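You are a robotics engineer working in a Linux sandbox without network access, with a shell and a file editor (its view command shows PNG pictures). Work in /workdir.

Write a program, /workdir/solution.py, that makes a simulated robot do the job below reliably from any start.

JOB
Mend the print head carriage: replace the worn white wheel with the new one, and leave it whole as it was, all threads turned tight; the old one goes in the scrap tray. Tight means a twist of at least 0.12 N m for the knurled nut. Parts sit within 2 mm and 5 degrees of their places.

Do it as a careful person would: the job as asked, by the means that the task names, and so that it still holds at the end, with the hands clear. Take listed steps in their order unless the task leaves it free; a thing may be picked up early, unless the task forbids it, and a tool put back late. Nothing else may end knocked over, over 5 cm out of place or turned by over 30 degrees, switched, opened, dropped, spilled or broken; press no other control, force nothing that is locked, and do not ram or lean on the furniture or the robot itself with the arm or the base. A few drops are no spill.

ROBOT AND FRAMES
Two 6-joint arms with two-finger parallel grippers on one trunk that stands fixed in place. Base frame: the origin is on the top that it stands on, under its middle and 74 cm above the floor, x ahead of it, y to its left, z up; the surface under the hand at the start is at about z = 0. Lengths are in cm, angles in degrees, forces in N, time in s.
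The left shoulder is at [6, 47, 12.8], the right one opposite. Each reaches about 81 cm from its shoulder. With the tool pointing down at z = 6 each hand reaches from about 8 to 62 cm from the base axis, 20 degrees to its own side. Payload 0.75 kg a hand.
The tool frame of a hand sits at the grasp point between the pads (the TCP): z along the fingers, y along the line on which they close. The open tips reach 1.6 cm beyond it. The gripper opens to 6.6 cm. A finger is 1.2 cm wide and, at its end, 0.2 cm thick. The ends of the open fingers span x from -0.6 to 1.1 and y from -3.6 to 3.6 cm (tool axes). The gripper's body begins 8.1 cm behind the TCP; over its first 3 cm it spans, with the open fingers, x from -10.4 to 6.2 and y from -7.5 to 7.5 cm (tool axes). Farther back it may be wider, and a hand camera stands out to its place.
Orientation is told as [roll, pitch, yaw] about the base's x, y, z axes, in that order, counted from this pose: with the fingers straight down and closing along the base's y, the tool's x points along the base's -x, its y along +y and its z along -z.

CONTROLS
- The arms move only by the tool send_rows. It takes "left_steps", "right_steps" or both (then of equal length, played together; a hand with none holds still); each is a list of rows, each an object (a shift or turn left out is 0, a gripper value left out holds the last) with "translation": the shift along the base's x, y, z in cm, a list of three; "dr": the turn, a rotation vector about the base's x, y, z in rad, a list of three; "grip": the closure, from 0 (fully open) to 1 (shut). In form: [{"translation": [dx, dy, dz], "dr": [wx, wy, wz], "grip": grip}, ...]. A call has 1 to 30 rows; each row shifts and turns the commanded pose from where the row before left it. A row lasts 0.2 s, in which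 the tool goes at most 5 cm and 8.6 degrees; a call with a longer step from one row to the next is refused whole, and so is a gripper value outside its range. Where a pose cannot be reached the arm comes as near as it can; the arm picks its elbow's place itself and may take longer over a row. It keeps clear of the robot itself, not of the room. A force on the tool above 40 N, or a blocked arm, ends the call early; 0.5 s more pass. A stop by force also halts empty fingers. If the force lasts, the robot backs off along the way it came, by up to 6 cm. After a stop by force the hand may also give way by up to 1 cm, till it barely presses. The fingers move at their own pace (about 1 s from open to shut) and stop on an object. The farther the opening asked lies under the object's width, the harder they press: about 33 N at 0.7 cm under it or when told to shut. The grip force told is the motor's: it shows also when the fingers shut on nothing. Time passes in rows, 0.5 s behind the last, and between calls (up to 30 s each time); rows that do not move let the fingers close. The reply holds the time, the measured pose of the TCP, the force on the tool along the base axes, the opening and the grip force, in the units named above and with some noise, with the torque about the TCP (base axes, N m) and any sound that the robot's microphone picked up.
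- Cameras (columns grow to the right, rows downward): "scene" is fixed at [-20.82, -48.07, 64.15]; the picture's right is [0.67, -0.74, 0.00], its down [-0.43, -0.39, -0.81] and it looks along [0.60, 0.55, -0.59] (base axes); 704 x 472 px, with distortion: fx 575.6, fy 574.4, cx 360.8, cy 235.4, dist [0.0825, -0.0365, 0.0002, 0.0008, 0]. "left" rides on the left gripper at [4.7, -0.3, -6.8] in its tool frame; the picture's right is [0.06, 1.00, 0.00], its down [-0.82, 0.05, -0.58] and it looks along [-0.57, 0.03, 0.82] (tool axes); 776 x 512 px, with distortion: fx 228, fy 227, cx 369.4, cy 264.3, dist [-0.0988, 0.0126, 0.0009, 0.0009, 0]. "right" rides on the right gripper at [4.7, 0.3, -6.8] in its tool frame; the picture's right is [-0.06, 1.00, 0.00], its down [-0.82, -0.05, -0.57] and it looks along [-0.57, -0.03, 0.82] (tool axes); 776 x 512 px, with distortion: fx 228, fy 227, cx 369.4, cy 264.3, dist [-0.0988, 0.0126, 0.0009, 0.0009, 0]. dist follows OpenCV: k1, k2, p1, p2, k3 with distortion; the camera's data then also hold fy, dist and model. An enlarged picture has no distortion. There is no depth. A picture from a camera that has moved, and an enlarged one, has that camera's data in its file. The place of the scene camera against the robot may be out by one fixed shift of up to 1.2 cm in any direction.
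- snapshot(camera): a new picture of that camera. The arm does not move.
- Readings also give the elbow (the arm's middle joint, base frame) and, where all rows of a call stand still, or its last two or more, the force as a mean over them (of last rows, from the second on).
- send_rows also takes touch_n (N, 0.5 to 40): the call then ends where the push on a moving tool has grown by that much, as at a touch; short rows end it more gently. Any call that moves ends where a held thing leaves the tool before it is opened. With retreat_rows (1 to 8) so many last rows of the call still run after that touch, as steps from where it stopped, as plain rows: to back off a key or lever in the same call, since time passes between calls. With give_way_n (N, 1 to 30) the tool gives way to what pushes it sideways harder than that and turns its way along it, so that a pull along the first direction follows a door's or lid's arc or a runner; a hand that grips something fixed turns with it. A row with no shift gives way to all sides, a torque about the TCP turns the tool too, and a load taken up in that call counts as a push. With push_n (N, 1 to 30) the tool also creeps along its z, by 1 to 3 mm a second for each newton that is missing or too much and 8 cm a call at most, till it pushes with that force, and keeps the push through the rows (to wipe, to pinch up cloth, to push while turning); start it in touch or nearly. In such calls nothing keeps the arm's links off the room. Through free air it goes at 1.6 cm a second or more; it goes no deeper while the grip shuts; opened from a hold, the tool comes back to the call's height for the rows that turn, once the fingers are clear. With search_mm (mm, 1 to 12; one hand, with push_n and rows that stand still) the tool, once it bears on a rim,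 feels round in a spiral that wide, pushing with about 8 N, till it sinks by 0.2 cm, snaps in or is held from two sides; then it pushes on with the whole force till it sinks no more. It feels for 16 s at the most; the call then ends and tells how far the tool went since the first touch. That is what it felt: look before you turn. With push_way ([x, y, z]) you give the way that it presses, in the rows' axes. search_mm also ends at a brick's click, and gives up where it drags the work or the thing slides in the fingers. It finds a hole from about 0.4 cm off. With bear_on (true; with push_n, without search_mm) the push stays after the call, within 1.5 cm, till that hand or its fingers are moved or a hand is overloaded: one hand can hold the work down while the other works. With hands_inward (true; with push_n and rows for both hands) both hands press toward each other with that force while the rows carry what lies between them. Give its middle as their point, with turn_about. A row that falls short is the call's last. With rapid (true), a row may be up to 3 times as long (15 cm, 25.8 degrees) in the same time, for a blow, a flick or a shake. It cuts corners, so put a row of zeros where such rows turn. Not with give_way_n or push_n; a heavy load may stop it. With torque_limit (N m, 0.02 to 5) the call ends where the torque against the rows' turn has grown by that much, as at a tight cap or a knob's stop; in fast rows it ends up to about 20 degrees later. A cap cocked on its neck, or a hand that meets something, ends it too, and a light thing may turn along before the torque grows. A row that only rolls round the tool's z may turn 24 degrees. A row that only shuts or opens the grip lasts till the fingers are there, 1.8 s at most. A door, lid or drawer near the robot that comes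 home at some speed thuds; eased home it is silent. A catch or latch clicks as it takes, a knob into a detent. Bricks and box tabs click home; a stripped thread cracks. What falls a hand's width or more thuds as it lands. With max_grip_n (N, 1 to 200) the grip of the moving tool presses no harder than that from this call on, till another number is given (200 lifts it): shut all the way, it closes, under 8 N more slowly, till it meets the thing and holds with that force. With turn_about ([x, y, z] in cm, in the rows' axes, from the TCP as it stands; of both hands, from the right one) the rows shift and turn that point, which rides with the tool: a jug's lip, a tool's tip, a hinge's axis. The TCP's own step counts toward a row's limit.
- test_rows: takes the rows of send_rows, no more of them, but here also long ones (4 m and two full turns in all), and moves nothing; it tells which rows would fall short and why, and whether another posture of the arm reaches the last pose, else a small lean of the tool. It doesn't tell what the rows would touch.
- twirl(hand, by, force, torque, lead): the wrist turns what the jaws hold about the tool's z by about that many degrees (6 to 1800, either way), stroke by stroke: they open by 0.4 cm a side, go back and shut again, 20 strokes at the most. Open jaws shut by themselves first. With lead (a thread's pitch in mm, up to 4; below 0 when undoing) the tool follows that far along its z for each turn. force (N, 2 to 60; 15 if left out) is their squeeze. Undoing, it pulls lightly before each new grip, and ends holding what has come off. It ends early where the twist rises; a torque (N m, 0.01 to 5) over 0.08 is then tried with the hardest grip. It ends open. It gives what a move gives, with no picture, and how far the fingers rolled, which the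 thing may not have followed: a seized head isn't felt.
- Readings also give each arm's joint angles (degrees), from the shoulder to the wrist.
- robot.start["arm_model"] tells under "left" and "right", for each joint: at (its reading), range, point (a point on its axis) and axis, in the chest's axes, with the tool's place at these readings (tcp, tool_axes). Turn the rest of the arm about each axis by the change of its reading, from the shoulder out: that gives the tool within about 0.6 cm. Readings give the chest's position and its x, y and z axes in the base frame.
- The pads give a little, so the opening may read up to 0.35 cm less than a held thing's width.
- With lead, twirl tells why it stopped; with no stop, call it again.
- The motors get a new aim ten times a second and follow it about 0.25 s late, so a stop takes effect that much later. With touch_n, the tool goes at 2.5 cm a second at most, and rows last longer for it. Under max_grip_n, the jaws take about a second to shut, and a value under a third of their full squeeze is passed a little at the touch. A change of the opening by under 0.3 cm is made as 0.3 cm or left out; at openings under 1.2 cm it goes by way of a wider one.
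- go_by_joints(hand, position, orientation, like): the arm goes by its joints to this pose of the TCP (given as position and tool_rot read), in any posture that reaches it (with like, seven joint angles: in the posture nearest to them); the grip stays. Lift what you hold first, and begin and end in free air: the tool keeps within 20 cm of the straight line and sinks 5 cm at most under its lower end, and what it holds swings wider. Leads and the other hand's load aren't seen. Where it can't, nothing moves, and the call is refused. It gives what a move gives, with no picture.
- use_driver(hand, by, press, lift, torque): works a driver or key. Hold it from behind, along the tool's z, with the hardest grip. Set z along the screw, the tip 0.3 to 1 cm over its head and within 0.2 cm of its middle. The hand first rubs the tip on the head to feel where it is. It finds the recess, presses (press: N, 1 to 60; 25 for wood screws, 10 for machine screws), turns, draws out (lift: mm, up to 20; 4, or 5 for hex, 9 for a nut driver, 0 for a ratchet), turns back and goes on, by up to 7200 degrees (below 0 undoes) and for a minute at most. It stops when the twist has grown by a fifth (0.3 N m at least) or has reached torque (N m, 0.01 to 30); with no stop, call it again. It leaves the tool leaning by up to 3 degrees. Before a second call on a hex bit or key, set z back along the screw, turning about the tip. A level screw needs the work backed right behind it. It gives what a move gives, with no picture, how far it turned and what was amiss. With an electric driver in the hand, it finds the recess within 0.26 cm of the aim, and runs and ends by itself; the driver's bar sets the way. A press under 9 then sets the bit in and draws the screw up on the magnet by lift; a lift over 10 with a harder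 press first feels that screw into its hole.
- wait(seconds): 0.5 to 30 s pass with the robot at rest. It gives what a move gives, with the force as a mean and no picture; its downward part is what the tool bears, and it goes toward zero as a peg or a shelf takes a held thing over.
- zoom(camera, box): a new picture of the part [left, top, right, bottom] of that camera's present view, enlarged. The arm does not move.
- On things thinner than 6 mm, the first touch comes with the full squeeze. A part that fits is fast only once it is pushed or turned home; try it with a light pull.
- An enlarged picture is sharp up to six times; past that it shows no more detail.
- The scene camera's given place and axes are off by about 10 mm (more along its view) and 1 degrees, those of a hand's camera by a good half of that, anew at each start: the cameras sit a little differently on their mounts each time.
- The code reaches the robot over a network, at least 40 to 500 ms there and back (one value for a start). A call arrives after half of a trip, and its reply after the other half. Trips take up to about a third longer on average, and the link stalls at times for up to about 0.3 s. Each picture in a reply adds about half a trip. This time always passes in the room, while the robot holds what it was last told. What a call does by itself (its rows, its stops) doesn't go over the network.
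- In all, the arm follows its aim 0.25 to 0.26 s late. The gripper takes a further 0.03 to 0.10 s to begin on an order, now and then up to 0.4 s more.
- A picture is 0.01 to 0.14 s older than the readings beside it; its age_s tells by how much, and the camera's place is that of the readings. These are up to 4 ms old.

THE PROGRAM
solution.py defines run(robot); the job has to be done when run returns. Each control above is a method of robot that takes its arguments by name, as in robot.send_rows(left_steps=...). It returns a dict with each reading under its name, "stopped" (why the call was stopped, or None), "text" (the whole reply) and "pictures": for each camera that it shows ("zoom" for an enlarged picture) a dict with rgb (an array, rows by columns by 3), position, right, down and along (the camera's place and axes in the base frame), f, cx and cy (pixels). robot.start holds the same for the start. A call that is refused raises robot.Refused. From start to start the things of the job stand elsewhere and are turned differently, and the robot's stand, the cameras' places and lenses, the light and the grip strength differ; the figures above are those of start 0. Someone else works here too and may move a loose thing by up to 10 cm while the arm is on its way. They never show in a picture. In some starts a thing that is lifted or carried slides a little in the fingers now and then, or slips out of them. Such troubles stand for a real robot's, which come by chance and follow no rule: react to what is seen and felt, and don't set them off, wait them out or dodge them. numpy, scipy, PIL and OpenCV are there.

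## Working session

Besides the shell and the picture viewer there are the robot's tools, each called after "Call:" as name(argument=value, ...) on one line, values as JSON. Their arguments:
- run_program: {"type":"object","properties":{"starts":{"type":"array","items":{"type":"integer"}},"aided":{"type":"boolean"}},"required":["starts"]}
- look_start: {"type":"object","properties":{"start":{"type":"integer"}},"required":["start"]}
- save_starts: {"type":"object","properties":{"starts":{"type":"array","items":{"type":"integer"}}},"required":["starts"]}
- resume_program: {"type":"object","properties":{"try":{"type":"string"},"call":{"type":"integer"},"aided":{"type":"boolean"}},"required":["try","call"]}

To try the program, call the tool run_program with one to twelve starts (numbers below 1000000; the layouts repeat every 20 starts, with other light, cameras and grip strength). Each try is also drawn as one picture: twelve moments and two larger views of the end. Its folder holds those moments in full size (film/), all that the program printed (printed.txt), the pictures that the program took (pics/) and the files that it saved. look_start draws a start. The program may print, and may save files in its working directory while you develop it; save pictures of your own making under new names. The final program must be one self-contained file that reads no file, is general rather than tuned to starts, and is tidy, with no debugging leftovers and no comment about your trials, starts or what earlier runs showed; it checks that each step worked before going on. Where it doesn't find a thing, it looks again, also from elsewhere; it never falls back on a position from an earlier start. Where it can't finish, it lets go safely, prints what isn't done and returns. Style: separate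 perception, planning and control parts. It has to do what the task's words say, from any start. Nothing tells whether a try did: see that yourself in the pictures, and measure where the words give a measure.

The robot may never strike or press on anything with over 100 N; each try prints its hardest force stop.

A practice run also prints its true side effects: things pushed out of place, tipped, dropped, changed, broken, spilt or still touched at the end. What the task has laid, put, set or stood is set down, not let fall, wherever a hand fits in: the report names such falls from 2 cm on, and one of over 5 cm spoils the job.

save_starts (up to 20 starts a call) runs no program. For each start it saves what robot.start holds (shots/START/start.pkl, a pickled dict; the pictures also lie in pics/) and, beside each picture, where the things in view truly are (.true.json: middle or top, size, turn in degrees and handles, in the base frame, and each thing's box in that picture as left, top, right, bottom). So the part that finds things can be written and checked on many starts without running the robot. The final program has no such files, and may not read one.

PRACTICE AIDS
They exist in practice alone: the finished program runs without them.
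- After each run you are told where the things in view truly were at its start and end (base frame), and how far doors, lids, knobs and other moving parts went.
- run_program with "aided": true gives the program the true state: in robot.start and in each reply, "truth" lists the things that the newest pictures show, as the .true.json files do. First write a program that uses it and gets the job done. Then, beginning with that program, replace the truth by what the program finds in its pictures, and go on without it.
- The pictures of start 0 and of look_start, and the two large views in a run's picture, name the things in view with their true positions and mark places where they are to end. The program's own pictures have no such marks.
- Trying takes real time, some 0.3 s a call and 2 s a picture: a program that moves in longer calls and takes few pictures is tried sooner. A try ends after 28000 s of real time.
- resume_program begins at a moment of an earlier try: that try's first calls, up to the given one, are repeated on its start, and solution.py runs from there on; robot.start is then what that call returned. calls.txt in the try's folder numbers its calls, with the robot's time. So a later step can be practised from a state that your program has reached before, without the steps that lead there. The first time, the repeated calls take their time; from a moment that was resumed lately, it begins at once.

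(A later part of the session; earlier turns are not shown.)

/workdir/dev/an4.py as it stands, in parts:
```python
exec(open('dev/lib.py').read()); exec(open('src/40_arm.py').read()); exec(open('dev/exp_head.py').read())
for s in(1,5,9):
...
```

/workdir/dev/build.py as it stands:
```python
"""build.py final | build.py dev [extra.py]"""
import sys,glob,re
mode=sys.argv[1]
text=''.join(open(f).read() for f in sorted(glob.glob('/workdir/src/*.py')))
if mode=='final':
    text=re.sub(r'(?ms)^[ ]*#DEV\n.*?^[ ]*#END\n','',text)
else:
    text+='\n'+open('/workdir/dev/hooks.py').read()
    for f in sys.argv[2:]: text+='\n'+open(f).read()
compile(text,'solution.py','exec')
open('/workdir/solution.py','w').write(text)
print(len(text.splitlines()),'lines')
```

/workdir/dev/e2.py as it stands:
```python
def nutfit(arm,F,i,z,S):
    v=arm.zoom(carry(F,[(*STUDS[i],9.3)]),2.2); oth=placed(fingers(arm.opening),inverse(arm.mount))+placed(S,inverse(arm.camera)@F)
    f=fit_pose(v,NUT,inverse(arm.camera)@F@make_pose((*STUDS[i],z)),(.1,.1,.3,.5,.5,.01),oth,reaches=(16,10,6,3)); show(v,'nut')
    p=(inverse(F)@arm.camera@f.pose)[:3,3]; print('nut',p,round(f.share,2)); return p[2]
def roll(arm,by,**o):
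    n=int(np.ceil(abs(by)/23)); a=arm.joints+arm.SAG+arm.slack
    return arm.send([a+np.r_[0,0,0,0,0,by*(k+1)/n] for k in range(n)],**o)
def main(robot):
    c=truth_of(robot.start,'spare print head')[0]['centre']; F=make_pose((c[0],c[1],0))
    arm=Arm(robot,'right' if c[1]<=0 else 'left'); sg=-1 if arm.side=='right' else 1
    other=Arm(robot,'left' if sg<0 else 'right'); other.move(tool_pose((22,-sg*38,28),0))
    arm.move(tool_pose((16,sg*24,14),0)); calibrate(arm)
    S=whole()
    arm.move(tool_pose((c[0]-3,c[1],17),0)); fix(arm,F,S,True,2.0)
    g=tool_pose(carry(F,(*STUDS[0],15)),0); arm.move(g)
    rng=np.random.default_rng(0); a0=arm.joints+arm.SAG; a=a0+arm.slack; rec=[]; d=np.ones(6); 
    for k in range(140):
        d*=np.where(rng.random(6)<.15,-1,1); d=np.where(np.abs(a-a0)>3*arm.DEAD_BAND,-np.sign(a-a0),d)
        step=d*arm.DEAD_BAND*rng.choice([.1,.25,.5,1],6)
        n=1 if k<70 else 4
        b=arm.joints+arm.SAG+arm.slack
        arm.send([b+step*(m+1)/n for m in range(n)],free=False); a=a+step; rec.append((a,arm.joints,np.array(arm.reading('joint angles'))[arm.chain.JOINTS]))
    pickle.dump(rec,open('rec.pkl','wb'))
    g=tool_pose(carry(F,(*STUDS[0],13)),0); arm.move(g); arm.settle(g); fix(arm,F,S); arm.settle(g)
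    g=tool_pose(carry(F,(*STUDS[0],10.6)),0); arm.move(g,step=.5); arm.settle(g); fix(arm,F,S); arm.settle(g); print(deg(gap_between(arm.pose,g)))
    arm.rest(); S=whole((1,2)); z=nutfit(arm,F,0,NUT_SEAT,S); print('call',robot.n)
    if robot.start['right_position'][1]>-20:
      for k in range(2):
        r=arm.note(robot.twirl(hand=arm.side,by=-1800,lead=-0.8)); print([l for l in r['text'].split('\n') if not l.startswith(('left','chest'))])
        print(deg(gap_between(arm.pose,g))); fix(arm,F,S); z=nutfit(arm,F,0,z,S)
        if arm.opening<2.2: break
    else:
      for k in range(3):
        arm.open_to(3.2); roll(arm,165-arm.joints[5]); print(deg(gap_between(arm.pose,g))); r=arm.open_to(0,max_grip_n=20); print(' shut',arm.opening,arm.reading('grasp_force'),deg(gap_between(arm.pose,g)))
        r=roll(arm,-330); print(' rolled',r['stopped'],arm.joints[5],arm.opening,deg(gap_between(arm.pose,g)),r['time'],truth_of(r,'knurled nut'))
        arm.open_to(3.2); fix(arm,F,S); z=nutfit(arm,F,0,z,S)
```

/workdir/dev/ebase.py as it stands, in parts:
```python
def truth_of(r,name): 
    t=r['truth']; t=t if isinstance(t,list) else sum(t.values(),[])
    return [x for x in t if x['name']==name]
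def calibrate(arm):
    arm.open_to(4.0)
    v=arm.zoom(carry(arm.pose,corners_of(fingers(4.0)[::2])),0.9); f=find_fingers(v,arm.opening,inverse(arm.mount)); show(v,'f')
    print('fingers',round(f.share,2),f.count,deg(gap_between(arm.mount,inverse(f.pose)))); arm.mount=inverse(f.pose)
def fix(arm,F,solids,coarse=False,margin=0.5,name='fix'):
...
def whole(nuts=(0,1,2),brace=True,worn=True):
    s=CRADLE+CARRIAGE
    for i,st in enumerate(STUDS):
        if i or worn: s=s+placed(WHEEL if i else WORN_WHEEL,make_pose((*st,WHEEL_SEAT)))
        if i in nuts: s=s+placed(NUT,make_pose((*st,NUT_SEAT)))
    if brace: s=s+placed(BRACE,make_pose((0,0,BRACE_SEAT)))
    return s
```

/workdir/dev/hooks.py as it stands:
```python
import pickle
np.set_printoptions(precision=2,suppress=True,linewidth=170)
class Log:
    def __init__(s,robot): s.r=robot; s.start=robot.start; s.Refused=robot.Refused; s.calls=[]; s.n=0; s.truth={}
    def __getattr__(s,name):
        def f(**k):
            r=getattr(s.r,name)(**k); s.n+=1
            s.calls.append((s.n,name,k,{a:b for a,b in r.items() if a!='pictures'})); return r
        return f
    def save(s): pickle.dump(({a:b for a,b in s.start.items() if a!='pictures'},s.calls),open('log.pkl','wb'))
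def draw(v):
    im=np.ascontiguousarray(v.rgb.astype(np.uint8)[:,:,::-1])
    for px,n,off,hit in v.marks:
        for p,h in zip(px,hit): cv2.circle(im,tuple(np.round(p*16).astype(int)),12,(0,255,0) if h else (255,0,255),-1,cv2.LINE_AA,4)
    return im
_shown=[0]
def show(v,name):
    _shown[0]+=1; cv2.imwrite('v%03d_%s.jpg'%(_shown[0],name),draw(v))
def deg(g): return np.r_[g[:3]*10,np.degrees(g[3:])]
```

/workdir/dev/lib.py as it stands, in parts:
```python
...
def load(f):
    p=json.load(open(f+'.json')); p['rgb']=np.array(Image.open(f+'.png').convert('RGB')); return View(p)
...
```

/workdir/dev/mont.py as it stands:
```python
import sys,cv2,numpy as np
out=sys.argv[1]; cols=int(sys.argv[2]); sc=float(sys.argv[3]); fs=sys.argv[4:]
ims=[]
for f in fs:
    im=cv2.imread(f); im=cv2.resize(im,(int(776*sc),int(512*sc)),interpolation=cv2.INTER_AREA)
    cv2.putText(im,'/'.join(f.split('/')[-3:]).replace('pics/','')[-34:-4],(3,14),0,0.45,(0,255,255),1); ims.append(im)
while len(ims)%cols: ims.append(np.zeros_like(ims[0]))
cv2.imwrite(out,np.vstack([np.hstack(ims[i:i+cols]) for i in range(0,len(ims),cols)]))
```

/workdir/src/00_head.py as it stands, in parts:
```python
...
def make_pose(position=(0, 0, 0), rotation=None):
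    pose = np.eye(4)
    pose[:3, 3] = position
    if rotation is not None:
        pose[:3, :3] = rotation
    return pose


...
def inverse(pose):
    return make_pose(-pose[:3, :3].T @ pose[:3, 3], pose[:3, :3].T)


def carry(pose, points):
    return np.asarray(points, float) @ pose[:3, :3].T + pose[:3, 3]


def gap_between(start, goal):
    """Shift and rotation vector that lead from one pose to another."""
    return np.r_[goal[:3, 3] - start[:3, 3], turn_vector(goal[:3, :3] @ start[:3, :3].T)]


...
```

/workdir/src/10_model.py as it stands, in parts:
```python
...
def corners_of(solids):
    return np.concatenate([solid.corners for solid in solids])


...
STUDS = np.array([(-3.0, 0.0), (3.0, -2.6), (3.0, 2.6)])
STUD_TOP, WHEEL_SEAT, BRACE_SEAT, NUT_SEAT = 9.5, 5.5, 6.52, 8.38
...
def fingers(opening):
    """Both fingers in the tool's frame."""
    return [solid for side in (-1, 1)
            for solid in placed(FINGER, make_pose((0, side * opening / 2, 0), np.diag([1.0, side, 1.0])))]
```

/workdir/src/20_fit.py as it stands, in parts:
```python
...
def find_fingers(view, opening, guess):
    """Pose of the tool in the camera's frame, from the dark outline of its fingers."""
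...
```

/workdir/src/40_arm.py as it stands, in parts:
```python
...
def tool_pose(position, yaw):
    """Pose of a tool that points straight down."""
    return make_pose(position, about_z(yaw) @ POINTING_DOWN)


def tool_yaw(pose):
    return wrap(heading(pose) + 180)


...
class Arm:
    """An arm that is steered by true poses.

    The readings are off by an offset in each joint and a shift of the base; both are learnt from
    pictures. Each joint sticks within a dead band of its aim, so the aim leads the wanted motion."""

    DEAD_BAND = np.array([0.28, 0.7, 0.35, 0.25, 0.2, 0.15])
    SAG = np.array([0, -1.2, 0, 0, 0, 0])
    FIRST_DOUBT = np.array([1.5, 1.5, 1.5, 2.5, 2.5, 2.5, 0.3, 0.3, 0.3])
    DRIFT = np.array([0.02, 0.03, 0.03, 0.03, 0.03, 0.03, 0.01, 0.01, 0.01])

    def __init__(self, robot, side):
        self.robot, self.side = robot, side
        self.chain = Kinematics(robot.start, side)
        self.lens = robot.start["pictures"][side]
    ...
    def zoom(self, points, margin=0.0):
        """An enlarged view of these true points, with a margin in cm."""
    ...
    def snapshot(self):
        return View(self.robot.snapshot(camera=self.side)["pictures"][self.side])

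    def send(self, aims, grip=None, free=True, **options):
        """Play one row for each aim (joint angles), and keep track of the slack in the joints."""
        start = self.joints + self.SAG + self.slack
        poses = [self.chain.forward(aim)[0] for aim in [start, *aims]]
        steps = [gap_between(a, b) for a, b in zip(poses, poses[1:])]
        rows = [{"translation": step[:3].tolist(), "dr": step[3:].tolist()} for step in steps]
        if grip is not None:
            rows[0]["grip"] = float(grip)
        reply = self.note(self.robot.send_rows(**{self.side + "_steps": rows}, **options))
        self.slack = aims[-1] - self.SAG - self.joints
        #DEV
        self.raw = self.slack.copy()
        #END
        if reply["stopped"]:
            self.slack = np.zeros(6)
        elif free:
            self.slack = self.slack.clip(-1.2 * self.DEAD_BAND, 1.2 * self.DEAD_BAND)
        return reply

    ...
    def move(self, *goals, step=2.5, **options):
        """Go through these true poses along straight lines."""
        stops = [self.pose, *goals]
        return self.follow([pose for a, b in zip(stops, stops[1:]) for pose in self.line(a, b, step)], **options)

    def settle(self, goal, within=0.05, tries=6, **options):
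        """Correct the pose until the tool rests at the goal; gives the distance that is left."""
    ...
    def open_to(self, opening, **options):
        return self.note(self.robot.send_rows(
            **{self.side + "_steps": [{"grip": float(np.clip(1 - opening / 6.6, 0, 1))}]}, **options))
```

```bash
cd /workdir && python3 - <<'E'
s=open('src/40_arm.py').read()
s=s.replace("DEAD_BAND = np.array([0.28, 0.7, 0.35, 0.25, 0.2, 0.15])","DEAD_BAND = np.array([0.27, 0.65, 0.24, 0.05, 0.0, 0.1])")
s=s.replace("self.slack = self.slack.clip(-1.2 * self.DEAD_BAND, 1.2 * self.DEAD_BAND)","self.slack = 0.4 * self.slack + 0.6 * self.slack.clip(-self.DEAD_BAND, self.DEAD_BAND)")
open('src/40_arm.py','w').write(s)
s=open('dev/e2.py').read()
open('dev/ebase.py','a').write(s[:s.index('def main')])
E
cat > dev/e3.py <<'E'
def main(robot):
    c=truth_of(robot.start,'spare print head')[0]['centre']; F=make_pose((c[0],c[1],0))
    arm=Arm(robot,'right' if c[1]<=0 else 'left'); sg=-1 if arm.side=='right' else 1
    other=Arm(robot,'left' if sg<0 else 'right'); other.move(tool_pose((22,-sg*38,28),0))
    arm.move(tool_pose((16,sg*24,14),0)); calibrate(arm)
    S=whole()
    arm.move(tool_pose((c[0]-3,c[1],17),0)); fix(arm,F,S,True,2.0)
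    g=tool_pose(carry(F,(*STUDS[0],13)),0); arm.move(g); fix(arm,F,S)
    for k in range(12): arm.move(g,step=.5); print(deg(gap_between(arm.pose,g))[:3],end='')
    g=tool_pose(carry(F,(*STUDS[0],10.5)),0); arm.move(g,step=.5); arm.settle(g); fix(arm,F,S); arm.settle(g); print(deg(gap_between(arm.pose,g)))
    S=whole((1,2)); z=NUT_SEAT
    for k in range(15):
        arm.open_to(3.2); roll(arm,165-arm.joints[5])
        g=tool_pose(carry(F,(*STUDS[0],z+2.1)),tool_yaw(arm.pose)); arm.settle(g,.1,2); r=arm.open_to(0)
        r=roll(arm,-330); t=[x for x in truth_of(r,'knurled nut') if abs(x['centre'][0]-c[0]+3)<2]
        print(k,robot.n,r['time'],r['stopped'],arm.opening,deg(gap_between(arm.pose,g))[:3],[(x['centre'],x['yaw'],x['tilt']) for x in t],r.get('sound'))
        arm.open_to(3.2); z=nutfit(arm,F,0,z+.09,S)
E
python3 dev/build.py dev dev/ebase.py dev/e3.py
```

```text
641 lines
```

Call:
run_program(starts=[5], aided=true)

```text
start 5: the program ran to its end; ended at 210 s after 146 calls; force stops 0; side effects: none; picture: runs/008_start5/film.png
truly, at the start (base frame, cm): wheel middle [32.5, -9.0, 0.5], turned -155.0 degrees; wheel middle [27.0, 2.6, 6.0], turned -90.0 degrees; wheel middle [27.0, -2.6, 6.0], turned -90.0 degrees; wheel brace middle [24.0, 0.0, 7.4], turned -90.0 degrees; knurled nut middle [21.0, 0.0, 9.1], turned -90.0 degrees; knurled nut middle [27.0, 2.6, 9.1], turned -90.0 degrees; knurled nut middle [27.0, -2.6, 9.1], turned -90.0 degrees; worn white wheel middle [21.0, 0.0, 6.0], turned -90.0 degrees; scrap top [25.4, 12.3, 0.4], turned 172.0 degrees; scrap tray middle [25.4, 12.3, 1.1], turned 172.0 degrees; carriage leaflet middle [52.0, 4.7, 13.3], turned -81.0 degrees; spare print head middle [24.0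, 0.0, 5.3], turned -90.0 degrees; motor pinion middle [29.0, -37.0, 0.7], turned -90.0 degrees; belt pulley middle [36.5, -37.5, 0.7], turned -90.0 degrees; double gear middle [21.0, -36.0, 1.2], turned -90.0 degrees; output gear middle [30.0, -45.0, 2.0], turned -90.0 degrees
truly, at the end (base frame, cm): wheel middle [32.5, -9.0, 0.5], turned -155.0 degrees; wheel middle [27.0, 2.6, 6.0], turned -90.0 degrees; wheel middle [27.0, -2.5, 6.0], turned -90.0 degrees; wheel brace middle [24.0, 0.0, 7.4], turned -90.0 degrees; knurled nut middle [21.8, 3.5, 1.6], turned 81.0 degrees; knurled nut middle [27.0, 2.6, 9.1], turned -90.0 degrees; knurled nut middle [27.0, -2.6, 9.1], turned -90.0 degrees; worn white wheel middle [21.0, 0.0, 6.0], turned -90.0 degrees; scrap top [25.4, 12.3, 0.4], turned 171.0 degrees; spare print head middle [24.0, 0.0, 5.3], turned -90.0 degrees; scrap tray middle [25.4, 12.3, 1.1], turned 171.0 degrees; carriage leaflet middle [52.0, 4.7, 13.3], turned -81.0 degrees; double gear middle [21.0, -36.0, 1.2], turned -90.0 degrees; motor pinion middle [29.0, -37.0, 0.7], turned -90.0 degrees; belt pulley middle [36.5, -37.5, 0.7], turned -90.0 degrees
fingers 0.99 187 [-2.21  1.75 -9.39  0.18  0.07  0.15]
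fix 0.9 563 [-1.08  6.99 -1.51 -0.18 -3.02  2.27] [0.37 0.24 0.25 0.1  0.14 0.11]
fix 0.91 647 [-0.57 -0.72 -1.15 -0.02 -0.03  0.01] [0.22 0.14 0.18 0.09 0.11 0.09]
[-0.92 -0.73  3.63][ 0.95  0.24 -0.25][1.24 0.87 1.06][1.31 1.77 1.16][ 0.42  0.94 -0.73][ 0.55 -0.15 -0.41][ 0.34  0.36 -0.29][ 0.34  0.26 -0.29][-0.06  0.25 -0.3 ][-1.06  0.3  -0.58][-1.12 -1.08 -0.06][-0.47  0.74  0.15]fix 0.9 598 [-0.18  0.14  0.71  0.06 -0.04 -0.01] [0.18 0.12 0.16 0.1  0.11 0.1 ]
[-0.03  0.04 -0.24 -0.09 -0.1   0.18]
0 38 40.2 None 1.98 [-0.62 -1.41 -1.76] [([21.1, 0.1, 9.2], -120.0, 1)] None
nut [-3.02  0.02  8.41] 0.52
1 45 51.4 None 1.98 [ 0.27 -0.16  0.48] [([21.0, 0.0, 9.2], -150.0, 0)] None
nut [-3.06 -0.03  8.49] 0.56
2 51 61.8 None 1.98 [ 0.05 -0.07 -0.45] [([21.0, 0.0, 9.3], 179.0, 0)] None
nut [-3.06 -0.06  8.58] 0.55
3 57 72.2 None 1.98 [ 0.25 -0.27 -0.53] [([21.0, 0.0, 9.3], 149.0, 0)] None
nut [-3.07 -0.04  8.66] 0.53
4 65 84.6 None 1.98 [-0.24 -1.2  -0.64] [([21.1, 0.2, 9.7], 118.0, 2)] None
nut [-3.02 -0.01  8.72] 0.55
5 73 96.9 None 1.98 [ 0.24 -0.43 -1.06] [([21.1, 0.1, 9.7], 87.0, 2)] None
nut [-3.07 -0.01  8.79] 0.53
6 81 109.3 None 1.98 [ 0.4   0.62 -0.35] [([21.0, 0.0, 9.6], 57.0, 1)] None
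nut [-3.01 -0.03  8.83] 0.52
7 89 121.4 None 1.98 [ 0.73 -0.89 -5.41] [([20.9, 0.1, 10.0], 25.0, 1)] None
nut [-3.04  0.03  8.81] 0.55
8 96 133.5 None 1.94 [0.7  1.24 0.48] [([21.0, 0.0, 9.5], 7.0, 0)] None
nut [-3.02 -0.03  8.83] 0.52
9 104 145.7 None 1.94 [ 1.44 -1.48 -5.33] [([20.8, 0.1, 10.1], -22.0, 1)] None
nut [-3.07  0.01  8.84] 0.55
10 112 158.1 None 1.94 [-0.   -2.78 -3.24] [([21.1, 0.4, 10.2], -43.0, 1)] None
nut [-3.    0.    8.93] 0.0
11 120 170.4 None 0.38 [-0.44 -1.23  2.4 ] [([21.8, 3.5, 1.6], 81.0, 90)] None
nut [-3.    0.    9.02] 0.0
12 128 183.2 None 0.0 [-0.24 -1.89 -2.95] [([21.8, 3.5, 1.6], 81.0, 90)] None
nut [-3.    0.    9.11] 0.0
13 136 195.6 None 0.0 [-1.62  0.87  0.72] [([21.8, 3.5, 1.6], 81.0, 90)] None
nut [-3.   -0.    9.21] 0.0
14 144 208.4 None 0.0 [-1.87 -1.84 -3.88] [([21.8, 3.5, 1.6], 81.0, 90)] None
nut [-3.  -0.   9.3] 0.0
```

```bash
cd /workdir; python3 dev/mont.py view/m.png 3 0.66 $(ls runs/008_start5/v*.jpg | tail -9)
```

```text
(no output)
```

View /workdir/view/m.png

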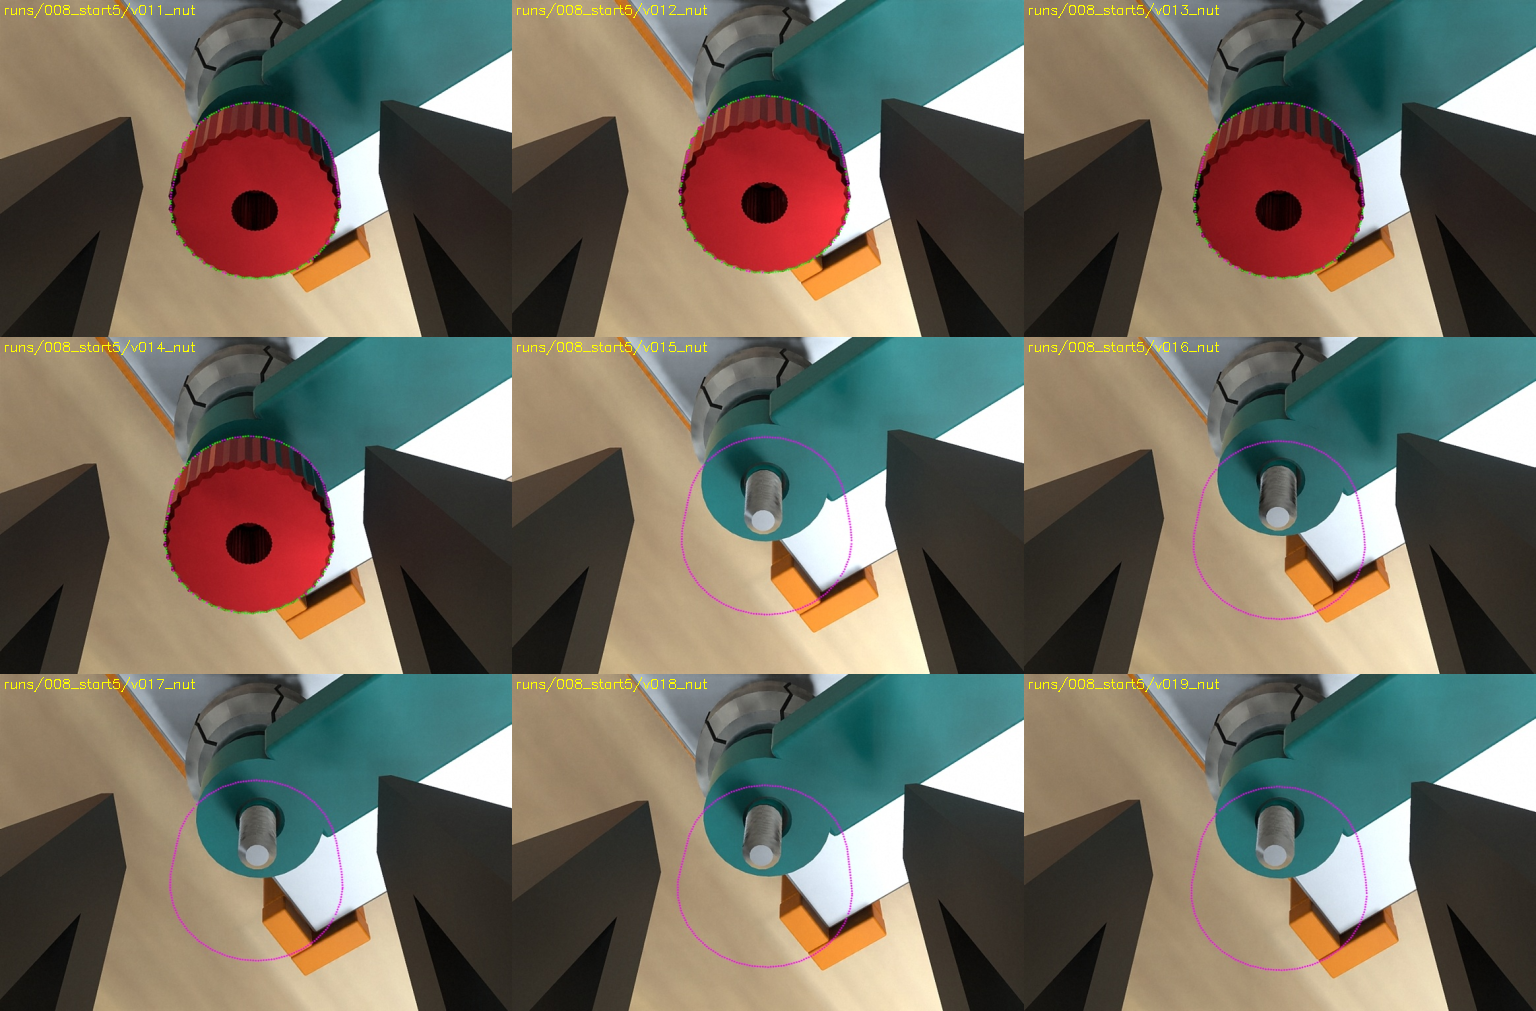

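```bash
cd /workdir && python3 dev/mont.py view/m.png 2 0.8 shots/0/pics/000_right.png shots/7/pics/000_left.png shots/13/pics/000_right.png shots/4/pics/000_left.png; python3 - <<'E'
import json,glob,pickle,numpy as np
for s in range(20):
    T={}
    for f in glob.glob(f'shots/{s}/pics/*.true.json'):
        for t in json.load(open(f)): 
            if 'centre' in t: T[(t['name'],tuple(t['centre']))]=t
    g=lambda n,z=99:[t for t in T.values() if t['name']==n and t['centre'][2]<z]
    def reach(p,z): return '/'.join('%4.1f'%(60.58-np.linalg.norm([p[0]-6,p[1]-y,z+20-12.8])) for y in(47,-47))
    c=(g('spare print head')or g('wheel brace'))[0]['centre']; w=g('wheel',2); t=g('scrap tray')
    st=pickle.load(open(f'shots/{s}/start.pkl','rb'))
    print(s,c[:2],'stud0',reach((c[0]-3,c[1]),14),'| w',w and (w[0]['centre'][:2],reach(w[0]['centre'],14),reach(w[0]['centre'],2)),'| t',t and (t[0]['centre'][:2],reach(t[0]['centre'],14),reach(t[0]['centre'],2)),np.round(st['left_position']),np.round(st['right_position']))
E
```

```text
Traceback (most recent call last):
  File "<stdin>", line 9, in <module>
IndexError: list index out of range
```

View /workdir/view/m.png

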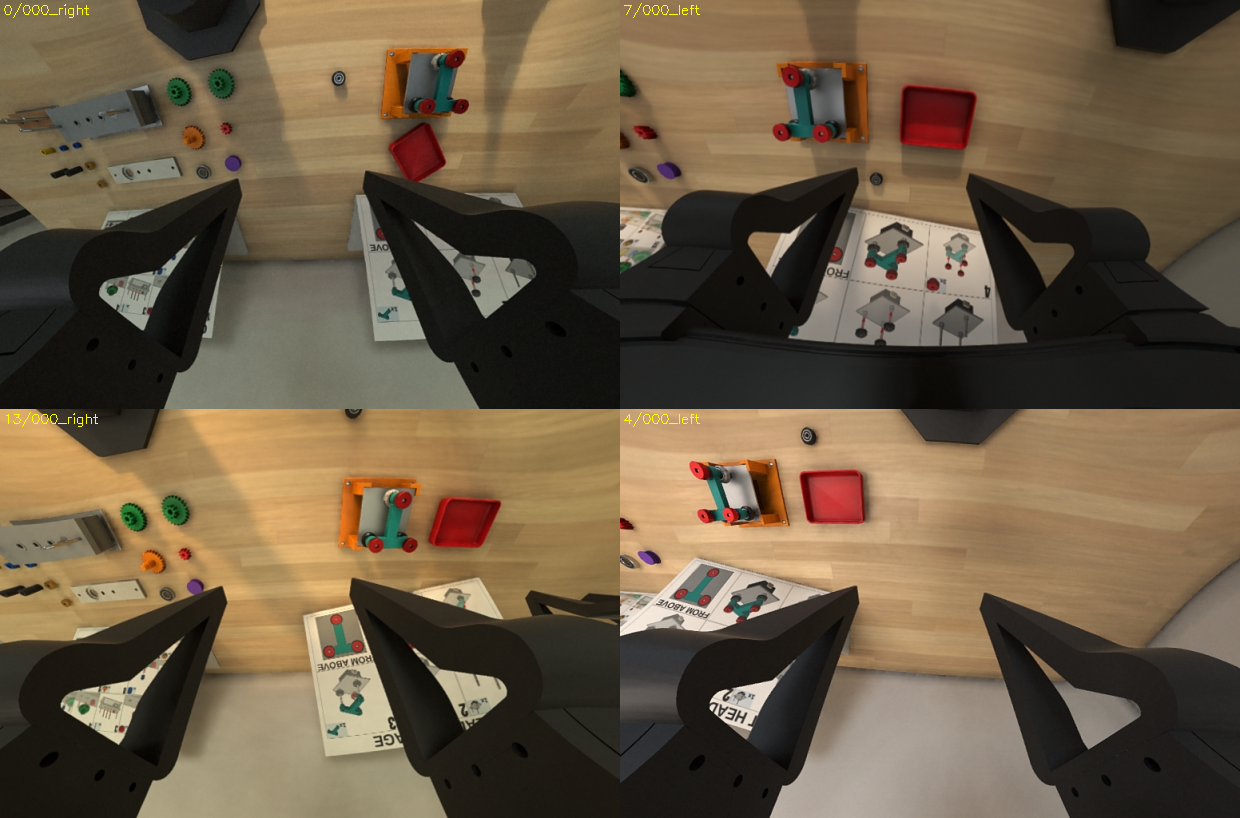

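```bash
cd /workdir && cat > dev/truth.py <<'E'
import json,glob
def truth(s):
    T={}
    for f in glob.glob(f'/workdir/shots/{s%20}/pics/*.true.json'):
        d=json.load(open(f))
        for t in (d if isinstance(d,list) else d.get('things',d)):
            if 'centre' in t: T[(t['name'],tuple(t['centre']))]=t
    return list(T.values())
def named(s,n,z=99): return [t for t in truth(s) if t['name']==n and t['centre'][2]<z]
E
python3 - <<'E'
import sys,pickle,numpy as np; sys.path.insert(0,'dev'); from truth import *
for s in range(20):
    g=lambda n,z=99:named(s,n,z)
    def reach(p,z): return '/'.join('%4.1f'%(60.58-np.linalg.norm([p[0]-6,p[1]-y,z+20-12.8])) for y in(47,-47))
    c=(g('spare print head')or g('wheel brace'))[0]['centre']; w=g('wheel',2); t=g('scrap tray')
    st=pickle.load(open(f'shots/{s}/start.pkl','rb'))
    print(s,c[:2],'stud0',reach((c[0]-3,c[1]),14),'| w',w and (w[0]['centre'][:2],reach(w[0]['centre'],14),reach(w[0]['centre'],2)),'| t',t and (t[0]['centre'][:2],reach(t[0]['centre'],14),reach(t[0]['centre'],2)),np.round(st['left_position']),np.round(st['right_position']))
E
```

```text
0 [24.0, -10.0] stud0 -2.1/15.4 | w ([22.4, -24.5], '-15.8/25.6', '-13.4/31.3') | t ([37.1, -7.6], '-5.7/ 6.1', '-2.9/ 9.5') [30. 47. 32.] [ 29. -30.  32.]
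1 [24.0, 0.0] stud0  6.9/ 6.9 | w ([12.6, -15.8], '-6.0/22.3', '-3.2/27.4') | t ([31.0, 11.8], '12.5/-6.7', '16.4/-4.0') [33. 12. 23.] [ 30. -18.  24.]
2 [29.0, -5.0] stud0  1.0/ 9.5 | w ([14.8, -10.3], '-1.1/17.3', ' 1.9/21.7') | t ([30.0, 12.0], '13.1/-6.6', '17.2/-3.8') [28.  5. 27.] [ 31. -16.  24.]
3 [29.0, 0.0] stud0  5.3/ 5.3 | w ([45.9, 5.0], '-1.1/-8.3', ' 1.9/-5.6') | t ([36.7, 11.3], ' 8.9/-8.6', '12.6/-5.9') [33. 13. 23.] [27. -9. 28.]
4 [24.0, 10.0] stud0 15.4/-2.1 | w ([15.4, 23.3], '27.4/-13.4', '33.5/-10.9') | t [] [31. 44. 30.] [ 39. -47.  20.]
5 [24.0, 0.0] stud0  6.9/ 6.9 | w ([32.5, -9.0], '-4.9/ 9.6', '-2.1/13.3') | t ([25.4, 12.3], '15.5/-5.3', '19.8/-2.5') [33. 13. 23.] [ 31. -16.  24.]
6 [24.0, 5.0] stud0 11.2/ 2.5 | w ([15.2, 14.8], '20.9/-5.4', '25.9/-2.6') | t [] [32. 31. 33.] [ 39. -47.  20.]
7 [29.0, 0.0] stud0  5.3/ 5.3 | w ([41.2, 7.4], ' 3.5/-7.6', ' 6.8/-4.9') | t ([30.0, 17.0], '16.7/-11.0', '21.1/-8.4') [33. 14. 23.] [28. -8. 28.]
8 [24.0, 0.0] stud0  6.9/ 6.9 | w ([38.2, 8.5], ' 6.1/-7.0', ' 9.6/-4.2') | t ([25.0, 17.0], '19.2/-9.5', '23.9/-6.8') [32. 15. 23.] [ 33. -11.  23.]
9 [24.0, 0.0] stud0  6.9/ 6.9 | w ([21.3, -15.1], '-6.8/19.3', '-4.0/24.0') | t ([26.4, 12.4], '15.2/-5.7', '19.4/-2.9') [33. 13. 26.] [ 33. -12.  23.]
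10 [29.0, -5.0] stud0  1.0/ 9.5 | w ([31.0, -21.4], '-15.3/19.0', '-12.8/23.6') | t ([30.0, 12.0], '13.1/-6.6', '17.2/-3.8') [35.  5. 23.] [ 35. -23.  24.]
11 [29.0, 0.0] stud0  5.3/ 5.3 | w ([24.2, -19.0], '-11.1/21.0', '-8.5/25.9') | t ([40.4, 2.4], ' 0.4/-3.2', ' 3.5/-0.3') [27.  9. 29.] [ 35. -23.  24.]
12 [24.0, 0.0] stud0  6.9/ 6.9 | w ([16.0, -13.7], '-4.5/19.9', '-1.6/24.6') | t ([25.0, 17.0], '19.2/-9.5', '23.9/-6.8') [33. 14. 23.] [ 32. -15.  23.]
13 [29.0, -5.0] stud0  1.0/ 9.5 | w ([14.2, -10.4], '-1.2/17.5', ' 1.9/22.0') | t ([30.0, 12.0], '13.1/-6.6', '17.2/-3.8') [34. 10. 23.] [ 29. -20.  30.]
14 [29.0, -5.0] stud0  1.0/ 9.5 | w ([19.4, -11.9], '-3.4/17.4', '-0.5/21.9') | t ([30.0, 12.0], '13.1/-6.6', '17.2/-3.8') [28.  6. 27.] [ 31. -18.  24.]
15 [24.0, 5.0] stud0 11.2/ 2.5 | w ([11.2, 10.0], '17.6/-0.5', '22.1/ 2.6') | t [] [28. 21. 29.] [ 39. -47.  20.]
16 [29.0, 0.0] stud0  5.3/ 5.3 | w ([28.4, -11.6], '-5.6/13.6', '-2.8/17.7') | t ([33.3, 12.0], '11.4/-7.8', '15.2/-5.1') [32. 14. 26.] [ 33. -12.  26.]
17 [29.0, -10.0] stud0 -3.4/13.5 | w ([25.4, -28.5], '-20.2/26.4', '-17.9/32.2') | t [] [40. 47. 26.] [ 38. -41.  27.]
18 [29.0, 5.0] stud0  9.5/ 1.0 | w ([35.6, -5.4], '-3.2/ 5.3', '-0.3/ 8.7') | t ([30.0, 22.0], '20.0/-15.5', '24.7/-13.1') [29. 21. 29.] [35. -6. 23.]
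19 [24.0, 0.0] stud0  6.9/ 6.9 | w ([35.3, -15.4], '-11.5/12.6', '-9.0/16.5') | t ([33.1, 10.5], '10.4/-6.4', '14.2/-3.6') [34.  9. 23.] [ 31. -18.  27.]
```

```bash
cd /workdir && cat > dev/e4.py <<'E'
def main(robot):
    for side,sg in(('left',1),('right',-1)):
        arm=Arm(robot,side); arm.move(tool_pose((19,sg*24,30),0),step=4); arm.snapshot()
        arm.open_to(4.0); v=arm.zoom(carry(arm.pose,corners_of(fingers(4.0)[::2])),0.9); f=find_fingers(v,arm.opening,inverse(arm.mount)); print(round(f.share,2),end=' ')
        arm.open_to(6.6)
        arm.move(tool_pose((34,sg*14,30),0),step=4); arm.snapshot()
        arm.move(tool_pose((19,sg*34,28),0),step=4)
E
python3 dev/build.py dev dev/ebase.py dev/e4.py
```

```text
631 lines
```

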